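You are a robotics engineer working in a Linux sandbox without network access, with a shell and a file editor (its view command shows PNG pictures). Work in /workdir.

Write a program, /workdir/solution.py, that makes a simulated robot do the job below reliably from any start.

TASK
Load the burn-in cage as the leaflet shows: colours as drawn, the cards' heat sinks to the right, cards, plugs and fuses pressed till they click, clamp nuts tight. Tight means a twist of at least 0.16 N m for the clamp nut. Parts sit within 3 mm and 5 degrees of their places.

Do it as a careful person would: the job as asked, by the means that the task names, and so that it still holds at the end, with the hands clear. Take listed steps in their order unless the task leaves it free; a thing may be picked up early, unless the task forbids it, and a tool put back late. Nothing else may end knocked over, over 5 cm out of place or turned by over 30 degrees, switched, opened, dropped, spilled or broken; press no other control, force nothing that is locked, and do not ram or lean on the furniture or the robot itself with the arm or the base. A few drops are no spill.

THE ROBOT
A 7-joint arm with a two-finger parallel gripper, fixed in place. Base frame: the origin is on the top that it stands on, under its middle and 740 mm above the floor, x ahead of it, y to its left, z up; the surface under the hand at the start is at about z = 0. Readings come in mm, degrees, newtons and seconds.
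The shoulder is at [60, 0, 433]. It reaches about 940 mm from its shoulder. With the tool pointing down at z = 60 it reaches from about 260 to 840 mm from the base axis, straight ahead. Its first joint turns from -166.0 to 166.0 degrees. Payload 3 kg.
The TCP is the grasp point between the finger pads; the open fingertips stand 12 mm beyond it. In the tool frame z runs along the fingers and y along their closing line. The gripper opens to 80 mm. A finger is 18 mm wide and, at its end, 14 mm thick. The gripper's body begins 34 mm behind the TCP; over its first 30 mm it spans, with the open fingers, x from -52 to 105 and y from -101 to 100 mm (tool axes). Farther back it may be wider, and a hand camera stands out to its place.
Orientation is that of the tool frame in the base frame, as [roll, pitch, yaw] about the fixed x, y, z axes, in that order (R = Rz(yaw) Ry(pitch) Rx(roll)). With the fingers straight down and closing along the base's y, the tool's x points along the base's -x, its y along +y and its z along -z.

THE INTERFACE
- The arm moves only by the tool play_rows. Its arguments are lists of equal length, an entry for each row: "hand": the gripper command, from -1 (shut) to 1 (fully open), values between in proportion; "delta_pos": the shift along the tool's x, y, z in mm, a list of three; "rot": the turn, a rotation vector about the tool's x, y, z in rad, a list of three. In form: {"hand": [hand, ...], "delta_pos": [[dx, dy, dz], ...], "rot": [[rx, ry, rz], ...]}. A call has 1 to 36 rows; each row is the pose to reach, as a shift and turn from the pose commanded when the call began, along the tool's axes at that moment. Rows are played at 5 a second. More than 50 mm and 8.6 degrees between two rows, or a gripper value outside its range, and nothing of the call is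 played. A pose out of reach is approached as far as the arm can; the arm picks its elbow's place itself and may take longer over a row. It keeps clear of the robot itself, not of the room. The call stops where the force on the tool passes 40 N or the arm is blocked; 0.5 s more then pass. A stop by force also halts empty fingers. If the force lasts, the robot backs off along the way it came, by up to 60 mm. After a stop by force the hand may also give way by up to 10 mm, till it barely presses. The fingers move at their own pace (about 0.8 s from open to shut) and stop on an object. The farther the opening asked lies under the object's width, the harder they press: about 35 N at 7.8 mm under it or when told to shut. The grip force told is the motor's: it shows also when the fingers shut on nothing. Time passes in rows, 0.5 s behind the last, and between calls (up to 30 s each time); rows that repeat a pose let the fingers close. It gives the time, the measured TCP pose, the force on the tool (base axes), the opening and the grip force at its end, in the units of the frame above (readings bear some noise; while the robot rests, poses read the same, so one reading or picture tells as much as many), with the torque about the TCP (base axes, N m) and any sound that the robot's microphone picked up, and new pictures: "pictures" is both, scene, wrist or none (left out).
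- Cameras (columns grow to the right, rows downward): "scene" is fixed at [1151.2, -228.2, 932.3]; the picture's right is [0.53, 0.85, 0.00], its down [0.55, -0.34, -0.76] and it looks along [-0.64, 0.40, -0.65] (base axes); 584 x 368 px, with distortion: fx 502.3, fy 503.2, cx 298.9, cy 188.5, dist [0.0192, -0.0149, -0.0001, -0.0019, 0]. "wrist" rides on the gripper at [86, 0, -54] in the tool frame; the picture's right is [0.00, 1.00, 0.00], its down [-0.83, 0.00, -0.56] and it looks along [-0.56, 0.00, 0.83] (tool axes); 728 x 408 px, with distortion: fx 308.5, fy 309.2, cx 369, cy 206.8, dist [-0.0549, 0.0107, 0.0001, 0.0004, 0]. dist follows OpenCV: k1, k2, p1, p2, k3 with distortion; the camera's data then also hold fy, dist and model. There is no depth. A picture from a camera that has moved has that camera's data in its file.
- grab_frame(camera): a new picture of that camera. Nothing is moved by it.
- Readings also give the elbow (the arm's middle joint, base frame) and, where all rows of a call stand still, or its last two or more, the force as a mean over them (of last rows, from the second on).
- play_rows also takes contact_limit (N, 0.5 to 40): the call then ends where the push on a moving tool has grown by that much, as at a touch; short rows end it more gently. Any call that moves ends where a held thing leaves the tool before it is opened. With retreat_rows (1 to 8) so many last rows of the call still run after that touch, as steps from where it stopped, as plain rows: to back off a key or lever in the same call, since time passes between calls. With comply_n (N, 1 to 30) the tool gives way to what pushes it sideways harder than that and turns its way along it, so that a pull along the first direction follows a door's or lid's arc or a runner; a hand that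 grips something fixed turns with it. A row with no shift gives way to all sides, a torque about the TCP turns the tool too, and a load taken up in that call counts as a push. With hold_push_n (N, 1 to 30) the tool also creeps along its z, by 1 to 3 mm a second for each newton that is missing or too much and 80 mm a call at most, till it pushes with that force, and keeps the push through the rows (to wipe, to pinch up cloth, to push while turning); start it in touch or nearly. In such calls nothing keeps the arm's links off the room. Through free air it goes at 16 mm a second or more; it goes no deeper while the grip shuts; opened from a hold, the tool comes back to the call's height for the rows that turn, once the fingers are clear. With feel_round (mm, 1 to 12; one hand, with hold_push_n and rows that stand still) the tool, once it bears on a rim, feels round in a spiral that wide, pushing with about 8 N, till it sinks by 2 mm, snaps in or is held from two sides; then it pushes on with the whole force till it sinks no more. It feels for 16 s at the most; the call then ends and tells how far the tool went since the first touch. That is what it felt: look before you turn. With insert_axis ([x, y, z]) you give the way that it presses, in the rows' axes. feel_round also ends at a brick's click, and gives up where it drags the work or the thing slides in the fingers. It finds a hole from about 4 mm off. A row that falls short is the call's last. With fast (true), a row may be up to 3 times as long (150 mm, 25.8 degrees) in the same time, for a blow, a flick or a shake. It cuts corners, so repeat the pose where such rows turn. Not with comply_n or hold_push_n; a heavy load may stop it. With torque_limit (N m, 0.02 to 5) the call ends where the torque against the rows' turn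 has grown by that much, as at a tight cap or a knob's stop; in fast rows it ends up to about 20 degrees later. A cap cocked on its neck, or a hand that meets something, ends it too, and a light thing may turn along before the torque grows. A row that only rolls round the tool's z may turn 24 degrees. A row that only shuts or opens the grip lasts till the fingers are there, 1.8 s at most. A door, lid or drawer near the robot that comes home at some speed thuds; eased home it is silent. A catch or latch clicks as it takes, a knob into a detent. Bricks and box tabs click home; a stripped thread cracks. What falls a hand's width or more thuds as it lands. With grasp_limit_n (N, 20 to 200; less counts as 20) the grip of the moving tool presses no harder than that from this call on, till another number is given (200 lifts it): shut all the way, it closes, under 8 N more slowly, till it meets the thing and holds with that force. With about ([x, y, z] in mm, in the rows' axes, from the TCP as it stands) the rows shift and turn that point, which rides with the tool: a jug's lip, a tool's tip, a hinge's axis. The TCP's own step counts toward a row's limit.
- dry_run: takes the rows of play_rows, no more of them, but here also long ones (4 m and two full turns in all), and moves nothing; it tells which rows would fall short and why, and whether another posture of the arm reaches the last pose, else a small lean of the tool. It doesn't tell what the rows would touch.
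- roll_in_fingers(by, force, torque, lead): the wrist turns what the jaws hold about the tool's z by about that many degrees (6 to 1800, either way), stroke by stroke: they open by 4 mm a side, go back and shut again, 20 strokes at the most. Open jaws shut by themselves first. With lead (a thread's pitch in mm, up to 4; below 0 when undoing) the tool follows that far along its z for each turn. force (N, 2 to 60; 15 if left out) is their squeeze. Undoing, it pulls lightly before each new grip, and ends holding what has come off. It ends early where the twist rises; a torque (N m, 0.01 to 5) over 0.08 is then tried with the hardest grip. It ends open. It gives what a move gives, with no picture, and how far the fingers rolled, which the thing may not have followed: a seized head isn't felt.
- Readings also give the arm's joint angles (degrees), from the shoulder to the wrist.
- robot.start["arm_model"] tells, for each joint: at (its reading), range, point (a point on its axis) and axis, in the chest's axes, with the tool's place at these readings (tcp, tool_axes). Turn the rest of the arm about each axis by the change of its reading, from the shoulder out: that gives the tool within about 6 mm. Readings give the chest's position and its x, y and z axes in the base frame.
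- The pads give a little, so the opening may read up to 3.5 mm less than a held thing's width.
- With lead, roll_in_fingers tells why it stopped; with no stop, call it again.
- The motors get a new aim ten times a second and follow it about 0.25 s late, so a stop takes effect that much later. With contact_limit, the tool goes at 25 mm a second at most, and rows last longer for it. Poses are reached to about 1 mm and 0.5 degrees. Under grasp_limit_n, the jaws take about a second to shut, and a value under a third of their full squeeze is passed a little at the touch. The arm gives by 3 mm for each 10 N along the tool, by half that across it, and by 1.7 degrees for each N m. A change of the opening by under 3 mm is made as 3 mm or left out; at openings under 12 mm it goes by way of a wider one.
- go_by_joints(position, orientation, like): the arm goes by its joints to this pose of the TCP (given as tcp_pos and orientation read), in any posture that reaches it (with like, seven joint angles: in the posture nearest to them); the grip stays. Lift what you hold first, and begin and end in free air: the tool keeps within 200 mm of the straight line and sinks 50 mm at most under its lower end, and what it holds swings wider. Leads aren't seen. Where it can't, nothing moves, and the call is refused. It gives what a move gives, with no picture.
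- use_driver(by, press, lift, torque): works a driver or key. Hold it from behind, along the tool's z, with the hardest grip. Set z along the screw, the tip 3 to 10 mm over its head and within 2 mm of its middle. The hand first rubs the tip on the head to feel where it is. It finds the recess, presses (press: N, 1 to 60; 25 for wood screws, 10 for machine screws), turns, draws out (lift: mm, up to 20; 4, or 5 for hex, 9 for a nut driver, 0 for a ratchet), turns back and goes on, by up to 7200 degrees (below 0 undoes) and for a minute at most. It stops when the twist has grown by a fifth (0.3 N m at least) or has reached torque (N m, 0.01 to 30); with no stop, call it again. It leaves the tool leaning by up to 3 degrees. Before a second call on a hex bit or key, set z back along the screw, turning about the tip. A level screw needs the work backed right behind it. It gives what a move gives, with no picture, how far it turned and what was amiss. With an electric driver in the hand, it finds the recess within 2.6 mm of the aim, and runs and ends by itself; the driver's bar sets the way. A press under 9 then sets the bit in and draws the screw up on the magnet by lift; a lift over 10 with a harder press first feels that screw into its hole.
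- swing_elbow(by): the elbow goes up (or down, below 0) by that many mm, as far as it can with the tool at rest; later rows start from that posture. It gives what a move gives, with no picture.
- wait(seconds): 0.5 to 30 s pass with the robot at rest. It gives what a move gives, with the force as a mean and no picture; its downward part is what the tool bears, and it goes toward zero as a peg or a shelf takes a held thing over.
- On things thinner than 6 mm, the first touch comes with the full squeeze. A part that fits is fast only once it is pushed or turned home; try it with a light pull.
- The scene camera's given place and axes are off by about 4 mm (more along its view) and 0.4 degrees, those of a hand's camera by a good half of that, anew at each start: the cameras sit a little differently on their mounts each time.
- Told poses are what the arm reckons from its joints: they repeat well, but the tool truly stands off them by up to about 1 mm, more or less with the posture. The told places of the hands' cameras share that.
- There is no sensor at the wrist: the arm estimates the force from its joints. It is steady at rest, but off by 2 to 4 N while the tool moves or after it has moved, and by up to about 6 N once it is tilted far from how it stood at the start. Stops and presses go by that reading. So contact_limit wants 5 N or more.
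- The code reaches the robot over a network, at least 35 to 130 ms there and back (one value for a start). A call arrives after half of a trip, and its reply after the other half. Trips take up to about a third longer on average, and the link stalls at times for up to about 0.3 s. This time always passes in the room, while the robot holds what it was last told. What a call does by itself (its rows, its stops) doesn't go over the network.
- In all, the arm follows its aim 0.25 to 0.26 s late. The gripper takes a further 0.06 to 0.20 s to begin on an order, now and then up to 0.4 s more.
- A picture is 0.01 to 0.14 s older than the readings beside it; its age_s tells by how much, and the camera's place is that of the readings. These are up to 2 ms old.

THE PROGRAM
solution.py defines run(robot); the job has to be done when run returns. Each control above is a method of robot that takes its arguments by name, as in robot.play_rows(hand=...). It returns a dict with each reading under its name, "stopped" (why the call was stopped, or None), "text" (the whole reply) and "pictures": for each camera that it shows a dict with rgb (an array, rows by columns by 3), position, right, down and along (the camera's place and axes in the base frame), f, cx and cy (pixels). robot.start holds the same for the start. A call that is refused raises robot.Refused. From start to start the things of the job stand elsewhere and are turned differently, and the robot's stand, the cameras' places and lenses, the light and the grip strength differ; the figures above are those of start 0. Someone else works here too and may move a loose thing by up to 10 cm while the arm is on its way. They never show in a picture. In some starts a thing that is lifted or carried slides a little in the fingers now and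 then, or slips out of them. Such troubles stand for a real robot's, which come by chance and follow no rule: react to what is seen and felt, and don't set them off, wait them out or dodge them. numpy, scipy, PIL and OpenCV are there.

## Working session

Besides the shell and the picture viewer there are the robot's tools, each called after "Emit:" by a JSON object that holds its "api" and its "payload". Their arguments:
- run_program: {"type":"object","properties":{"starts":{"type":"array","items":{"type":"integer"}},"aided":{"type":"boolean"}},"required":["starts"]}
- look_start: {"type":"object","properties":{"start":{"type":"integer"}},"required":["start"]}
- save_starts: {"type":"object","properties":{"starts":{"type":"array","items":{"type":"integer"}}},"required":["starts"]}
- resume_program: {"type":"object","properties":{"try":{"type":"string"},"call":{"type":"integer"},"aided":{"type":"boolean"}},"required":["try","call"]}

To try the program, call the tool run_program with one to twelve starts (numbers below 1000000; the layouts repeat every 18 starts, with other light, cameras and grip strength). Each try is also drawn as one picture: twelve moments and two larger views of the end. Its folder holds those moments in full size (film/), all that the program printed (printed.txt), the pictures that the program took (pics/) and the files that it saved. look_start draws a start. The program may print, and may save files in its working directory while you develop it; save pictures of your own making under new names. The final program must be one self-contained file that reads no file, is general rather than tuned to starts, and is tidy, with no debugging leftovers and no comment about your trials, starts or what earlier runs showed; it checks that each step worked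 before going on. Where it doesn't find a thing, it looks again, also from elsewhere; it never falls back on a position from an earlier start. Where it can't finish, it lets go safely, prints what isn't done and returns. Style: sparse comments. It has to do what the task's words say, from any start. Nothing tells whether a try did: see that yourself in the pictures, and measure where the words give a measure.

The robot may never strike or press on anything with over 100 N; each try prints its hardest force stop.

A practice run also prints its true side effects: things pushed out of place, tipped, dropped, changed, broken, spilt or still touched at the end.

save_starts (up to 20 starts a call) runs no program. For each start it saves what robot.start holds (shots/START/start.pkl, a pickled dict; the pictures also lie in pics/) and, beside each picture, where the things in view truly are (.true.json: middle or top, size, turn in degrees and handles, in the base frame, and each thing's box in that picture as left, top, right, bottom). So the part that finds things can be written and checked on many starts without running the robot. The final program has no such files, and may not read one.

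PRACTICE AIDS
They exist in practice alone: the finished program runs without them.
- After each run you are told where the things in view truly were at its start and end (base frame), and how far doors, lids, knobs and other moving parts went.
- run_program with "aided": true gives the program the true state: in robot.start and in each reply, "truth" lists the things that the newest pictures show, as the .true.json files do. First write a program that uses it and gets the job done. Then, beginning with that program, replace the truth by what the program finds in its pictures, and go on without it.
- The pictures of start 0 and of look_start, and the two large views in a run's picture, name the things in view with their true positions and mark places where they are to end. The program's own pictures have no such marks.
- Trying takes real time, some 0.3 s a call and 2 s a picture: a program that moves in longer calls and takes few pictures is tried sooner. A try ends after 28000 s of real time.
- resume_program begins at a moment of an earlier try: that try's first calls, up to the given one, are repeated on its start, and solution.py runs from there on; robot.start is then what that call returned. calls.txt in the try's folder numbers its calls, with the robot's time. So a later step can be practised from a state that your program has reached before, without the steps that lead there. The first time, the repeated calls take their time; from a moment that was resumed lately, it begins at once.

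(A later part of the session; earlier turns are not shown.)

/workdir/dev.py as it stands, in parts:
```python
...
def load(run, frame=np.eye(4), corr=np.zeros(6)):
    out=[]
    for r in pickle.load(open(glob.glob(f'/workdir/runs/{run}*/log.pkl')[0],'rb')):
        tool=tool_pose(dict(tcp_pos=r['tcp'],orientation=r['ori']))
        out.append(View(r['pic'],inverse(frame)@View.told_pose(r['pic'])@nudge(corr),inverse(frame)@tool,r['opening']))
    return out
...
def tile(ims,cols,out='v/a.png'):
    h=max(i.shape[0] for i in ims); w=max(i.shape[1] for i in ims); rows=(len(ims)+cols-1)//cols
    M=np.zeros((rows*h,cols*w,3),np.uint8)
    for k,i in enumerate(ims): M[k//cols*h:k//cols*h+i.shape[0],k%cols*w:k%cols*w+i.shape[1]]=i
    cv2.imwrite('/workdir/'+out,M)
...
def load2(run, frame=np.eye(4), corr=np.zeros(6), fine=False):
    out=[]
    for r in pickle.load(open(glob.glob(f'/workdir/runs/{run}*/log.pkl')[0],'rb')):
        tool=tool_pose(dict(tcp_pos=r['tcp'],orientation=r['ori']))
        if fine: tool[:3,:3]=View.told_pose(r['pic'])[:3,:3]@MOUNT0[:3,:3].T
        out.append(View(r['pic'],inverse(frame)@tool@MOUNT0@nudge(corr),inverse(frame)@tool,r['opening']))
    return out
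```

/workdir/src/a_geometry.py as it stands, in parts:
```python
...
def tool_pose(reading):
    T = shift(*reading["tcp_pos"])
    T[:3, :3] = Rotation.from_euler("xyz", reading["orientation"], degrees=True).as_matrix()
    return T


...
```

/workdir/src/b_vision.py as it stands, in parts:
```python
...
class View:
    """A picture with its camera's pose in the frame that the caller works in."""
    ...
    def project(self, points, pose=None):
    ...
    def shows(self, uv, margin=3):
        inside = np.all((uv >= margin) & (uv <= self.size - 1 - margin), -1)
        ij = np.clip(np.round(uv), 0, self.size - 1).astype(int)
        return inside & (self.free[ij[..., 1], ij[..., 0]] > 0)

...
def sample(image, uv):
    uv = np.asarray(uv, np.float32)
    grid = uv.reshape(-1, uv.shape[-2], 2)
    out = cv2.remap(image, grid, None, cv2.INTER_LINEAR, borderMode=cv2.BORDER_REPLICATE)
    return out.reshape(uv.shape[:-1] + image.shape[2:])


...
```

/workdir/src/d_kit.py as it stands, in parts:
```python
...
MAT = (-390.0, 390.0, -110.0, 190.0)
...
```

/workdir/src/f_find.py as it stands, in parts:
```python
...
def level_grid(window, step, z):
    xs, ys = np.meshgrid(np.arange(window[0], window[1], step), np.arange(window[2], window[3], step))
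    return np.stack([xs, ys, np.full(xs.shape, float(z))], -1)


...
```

```bash
cd /workdir && cat >> dev.py <<'E'
def fat(r):
    if isinstance(r,str): return r
    r=dict(r); r['pictures']={k:{a:(cv2.imdecode(b,1) if a=='rgb' else b) for a,b in p.items()} for k,p in r['pictures'].items()}
    return r
def logof(run): return pickle.load(open(glob.glob(f'/workdir/runs/{run}/log.pkl')[0],'rb'))
def views_of(run,cal=None):
    base,mount=cal or pickle.load(open(f'/workdir/runs/{run}/cal.pkl','rb'))[:2]; out={}
    for n,(name,kw,r) in enumerate(logof(run)):
        if n and not isinstance(r,str) and 'wrist' in r['pictures'] and 'tcp_pos' in r:
            r=fat(r); T=base@tool_pose(r); out[n]=View(r['pictures']['wrist'],T@mount,T,r['opening'])
    return out
def bgr(v,g=.8): return (255*(np.clip(v.rgb[...,::-1],0,255)/255.)**g).astype(np.uint8)
E
python3 - <<'E'
from dev import *
V=list(views_of('007_start14').values())
tile([cv2.resize(bgr(v),None,fx=.7,fy=.7,interpolation=cv2.INTER_AREA) for v in V[2:]],3)
E
cut -c1-200 runs/007_start14/trace.txt | head -40
```

```text
2 go_b t3 [ 27.9  48.2 316.9] F [-1.  2.  0.] o 79.9 q [ 30   0  10 135  -6  60 -17]  
3 play t4 [ 27.7  48.5 316.8] F [-1.  2.  0.] o 79.9 q [ 29   0  10 135  -6  60 -17] {'pictures': 'wrist'} 
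4 go_b t8 [ 16.5 -23.6 191.9] F [-0.  1. -1.] o 79.9 q [ 47  21   2 130 -43  46 -41]  
5 play t9 [ 16.4 -23.5 191.8] F [-0.  1. -1.] o 79.9 q [ 47  21   2 130 -43  46 -41] {'pictures': 'wrist'} 
6 go_b t11 [-13.2 -36.2 198.3] F [ 0.  0. -1.] o 79.9 q [  41   22    2  126  -22   41 -108]  
7 go_b t14 [-63.3 -44.2 218.2] F [ 0.  1. -1.] o 79.9 q [  40   23   -1  122    1   35 -177]  
8 play t14 [-63.2 -44.3 218.3] F [ 0.  1. -1.] o 79.9 q [  40   23   -1  122    1   35 -177] {'pictures': 'wrist'} 
9 go_b t18 [-50.8 -12.8 197.7] F [-1.  0.  1.] o 79.9 q [ 35  26   0 118  10  49 -76]  
10 go_b t21 [-29.1   2.  191.8] F [0. 1. 1.] o 79.9 q [ 32  29   0 114  20  63  23]  
11 play t22 [-29.1   2.2 191.7] F [0. 1. 1.] o 79.9 q [ 32  29   0 114  20  63  23] {'pictures': 'wrist'} 
12 go_b t23 [  2.1  44.2 173.7] F [-0.  0. -0.] o 79.9 q [ 38  18  -3 138   6  33  18]  
13 go_b t25 [ 77.2  54.3 188.1] F [-1.  0.  0.] o 79.9 q [ 42   7  -4 161  -7   2  11]  
14 play t25 [ 77.2  54.3 188. ] F [-1.  0.  0.] o 79.9 q [ 42   7  -3 161  -7   2  11] {'pictures': 'wrist'} 
15 go_b t28 [-134.6   19.9  195.8] F [ 1.  1. -1.] o 79.9 q [ 30  27  -1 122  16  24  47]  
16 go_b t30 [-301.1    8.8  224.4] F [-1.  1. -0.] o 79.9 q [19 47  0 83 39 47 83]  
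17 go_b t31 [-301.3    8.9  174.7] F [-1.  0.  1.] o 79.9 q [17 52  4 81 38 43 81]  
18 play t31 [-300.4    8.9  174.4] F [-1.  1.  0.] o 79.9 q [17 52  4 82 38 43 81] {'pictures': 'wrist'} 
19 go_b t33 [-290.9  159.2  174.4] F [-1.  1. -0.] o 79.9 q [ 5 45  3 93 40 46 68]  
20 play t33 [-291.3  158.5  174.2] F [-1.  2. -0.] o 79.9 q [ 5 45  3 93 40 46 68] {'pictures': 'wrist'} 
21 go_b t35 [-120.5  136.8  176. ] F [-3.  1. -0.] o 79.9 q [ 19  23   0 131  36  25  76]  
22 play t36 [-120.7  136.7  175.8] F [-2.  1.  0.] o 79.9 q [ 19  23  -1 131  36  25  76] {'pictures': 'wrist'} 
23 go_b t38 [-13.4 140.  168.4] F [-0.  2. -0.] o 79.9 q [ 26  16  -2 142  -3  33  26]  
24 go_b t40 [ 61.2 186.7 173.9] F [ 0.  0. -2.] o 79.9 q [ 32   9  -3 153 -40  42 -25]  
25 play t41 [ 61.1 186.5 173.8] F [ 0. -0. -2.] o 79.9 q [ 32   9  -3 153 -40  42 -25] {'pictures': 'wrist'} 
26 go_b t42 [200.7 121.4 174.1] F [-0.  1. -1.] o 79.9 q [ 43   2  10 163 -27  43 -13]  
27 play t43 [200.6 121.4 174.1] F [-0.  1. -1.] o 79.9 q [ 43   2  10 163 -26  43 -13] {'pictures': 'wrist'} 
28 go_b t44 [351.  102.1 174.4] F [-0.  1. -0.] o 79.9 q [ 57  -2  26 169  -4  43  -4]  
29 play t45 [350.6 101.9 174.4] F [ 0.  0. -0.] o 79.9 q [ 57  -2  26 169  -3  43  -4] {'pictures': 'wrist'} 
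30 go_b t47 [400.6 -98.6 174.1] F [ 0.  1. -1.] o 79.9 q [ 91  21   1 132   1  57   1]  
31 play t48 [400.6 -98.4 174.3] F [ 0.  1. -1.] o 79.9 q [ 91  20   1 132   1  57   1] {'pictures': 'wrist'} 
32 go_b t49 [ 270.4 -138.9  174.2] F [ 1.  0. -1.] o 79.9 q [ 75  27   3 121  -8  62  -6]  
33 play t50 [ 270.3 -138.7  174.3] F [ 2.  1. -1.] o 79.9 q [ 75  27   3 121  -8  62  -6] {'pictures': 'wrist'} 
34 go_b t52 [170.6 -88.9 174.1] F [ 3.  1. -0.] o 79.9 q [ 67  25  -2 125 -13  59 -14]  
35 play t53 [170.6 -88.9 174. ] F [ 2.  0. -1.] o 79.9 q [ 67  25  -2 125 -13  59 -15] {'pictures': 'wrist'} 
```

View /workdir/v/a.png

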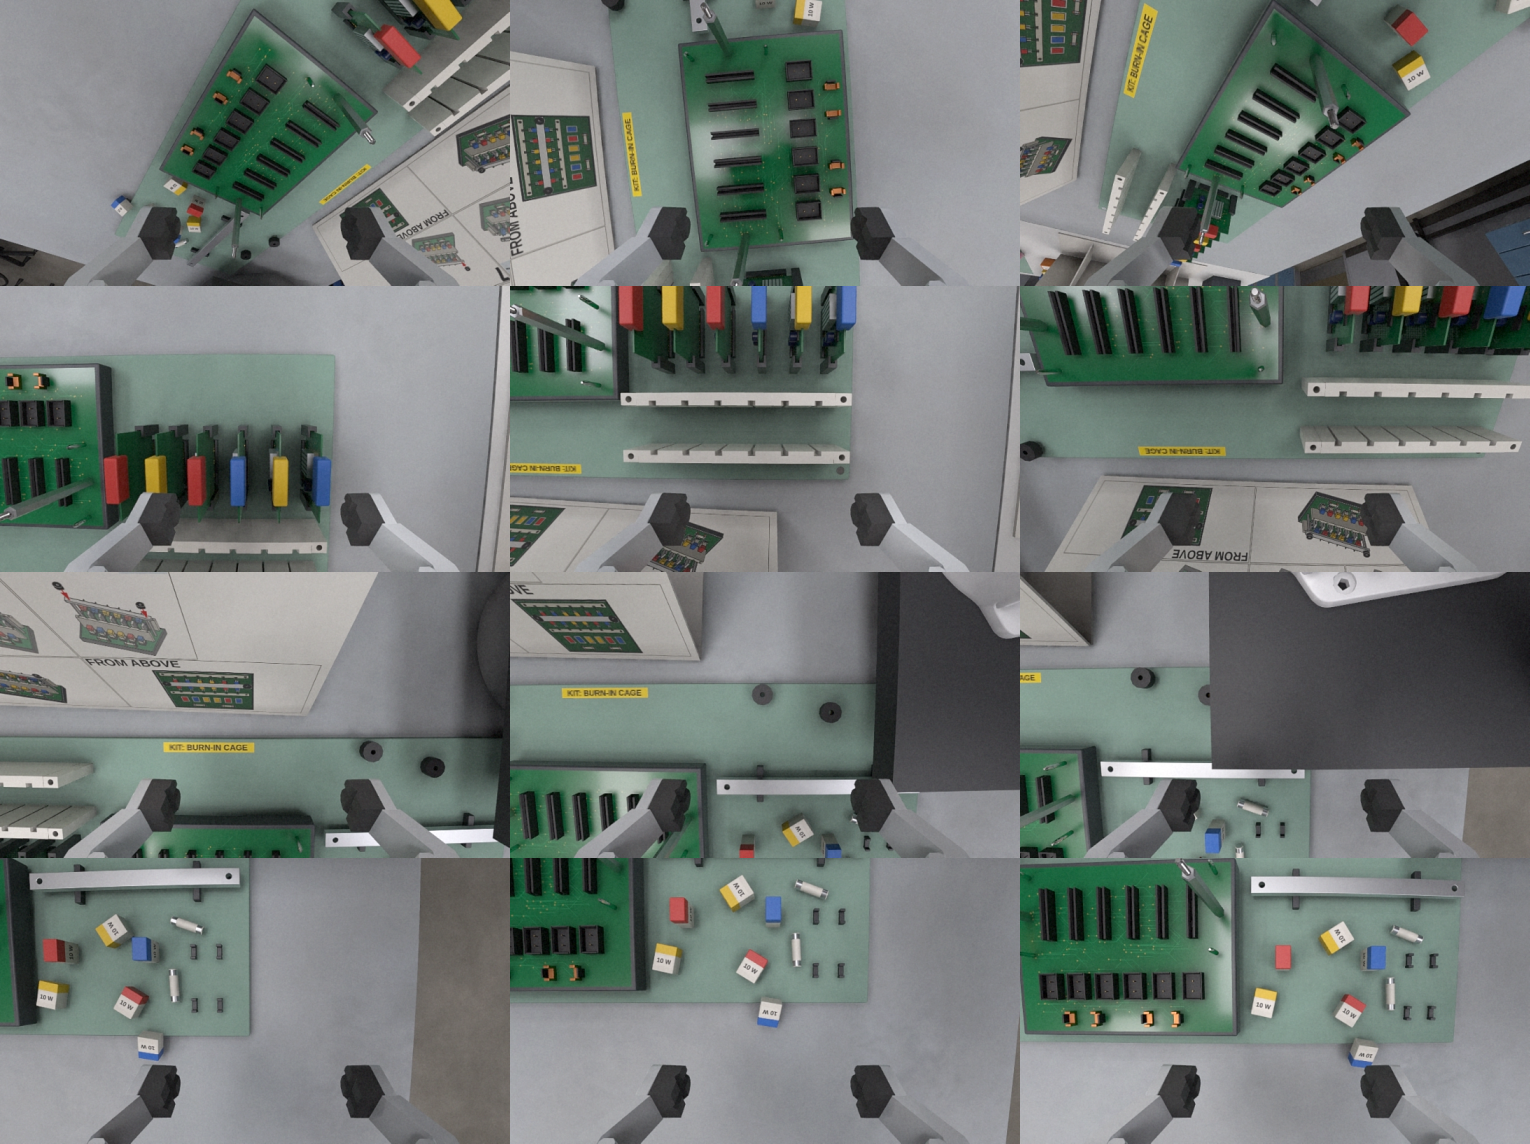

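```bash
cd /workdir && python3 - <<'E'
from dev import *
ims=[]
for s in (0,1,2,9,11,14):
    V=list(views_of(f'007_start{s}').values())
    G=level_grid(MAT,6,8).reshape(-1,3); G=G[(np.abs(G[:,0])>135)|(G[:,1]>105)]
    out=[]
    for v in V:
        uv=v.project(G); c=sample(v.rgb,uv[v.shows(uv)][None])[0]
        g=(c[:,1]-(c[:,0]+c[:,2])/2)/(c[:,1]+8); c=c[(g>.06)&(g<.28)]
        m=np.median(c,0); out.append(m)
        v.rgb*=np.array([110,140,122])/m
    out=np.array(out); print(s,out[:,1].round(),(out/out[:,1:2]).mean(0),(out/out[:,1:2]).std(0)*100)
    v=V[-2]; c=np.round(v.project(np.array([330,-100,8.]))).astype(int)
    crop=np.clip(v.rgb[max(c[1]-130,0):c[1]+90,c[0]-150:c[0]+150],0,255)
    w=np.clip(128+4*(crop[...,0]-crop[...,2]),0,255)
    ims+=[cv2.resize(crop[...,::-1].astype(np.uint8),None,fx=1.3,fy=1.3),cv2.resize(np.dstack([w]*3).astype(np.uint8),None,fx=1.3,fy=1.3)]
tile(ims,4)
E
```

```text
0 [135. 104. 125. 115. 136.  49.  60.  80. 108. 112. 103. 112.  99.  93.] [0.87 1.   0.84] [1.21 0.   1.77]
1 [132. 107. 107. 117. 131.  66.  80.  88. 109. 123. 113. 121. 124. 115.] [0.79 1.   0.94] [1.22 0.   2.58]
2 [111. 111. 121. 102. 126. 108.  72.  90. 111. 101. 113. 104. 131. 107.] [0.87 1.   0.83] [0.83 0.   1.52]
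9 [115. 103.  96. 100. 117. 105.  78.  92. 113. 112. 112. 127. 127. 117.] [0.85 1.   0.88] [0.77 0.   1.18]
11 [103. 116. 106. 118. 125.  84.  71.  97. 101. 110. 117. 117. 103. 111.] [0.8  1.   0.89] [1.27 0.   2.21]
14 [118. 116.  98. 111. 106. 114.  75.  89. 105. 112. 129. 110. 122. 121.] [0.83 1.   0.91] [0.73 0.   1.35]
```

View /workdir/v/a.png

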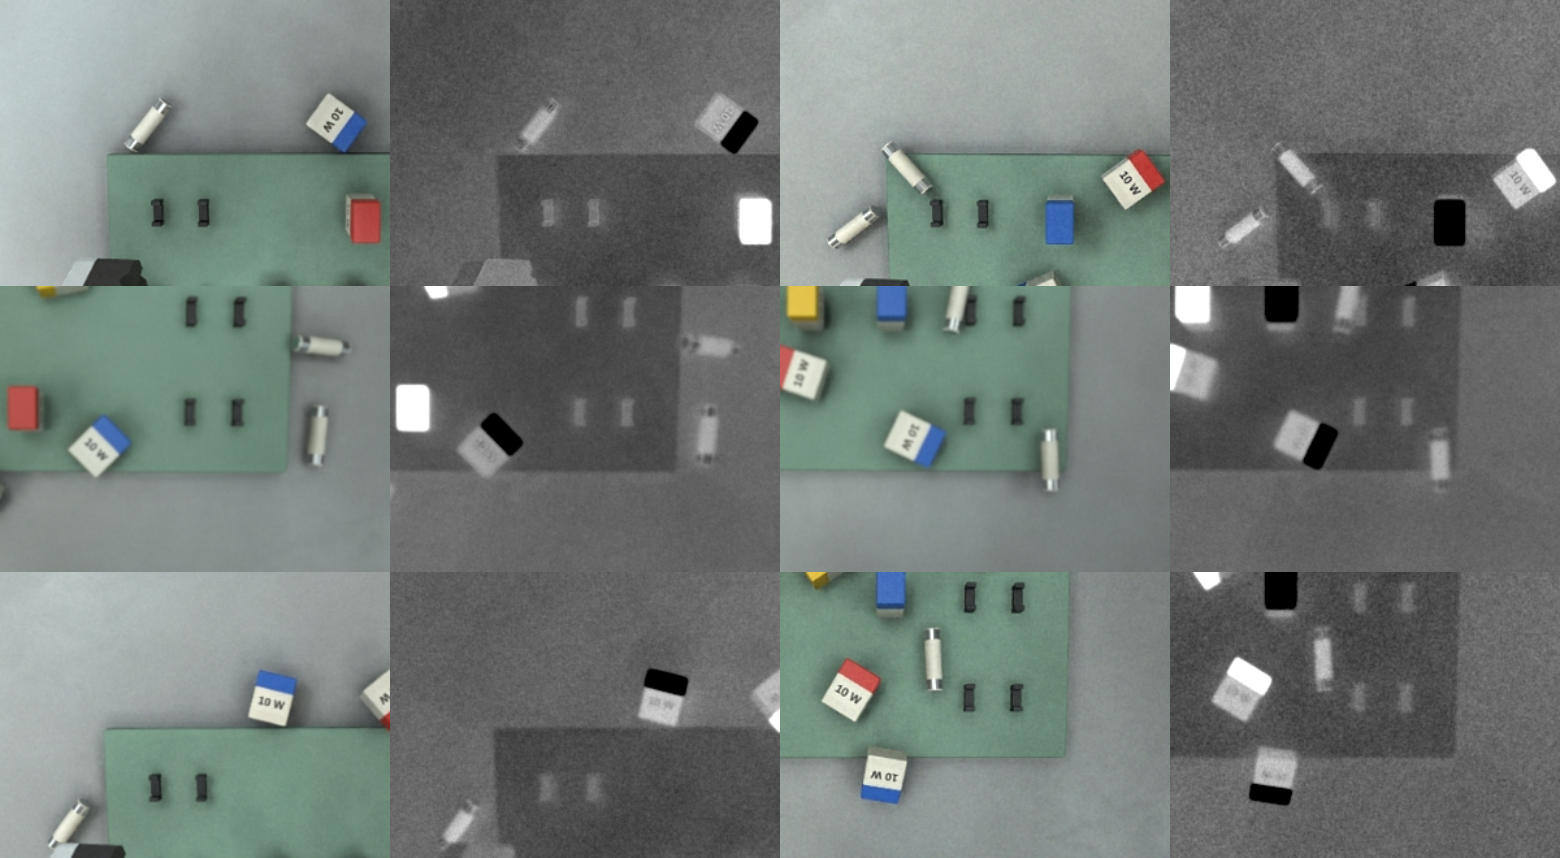

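```bash
cd /workdir && python3 - <<'E'
from dev import *
V=load2('006')
print(len(V))
tile([bgr(V[k]) for k in (0,2,6,8,9,10)],2)
E
```

```text
12
```

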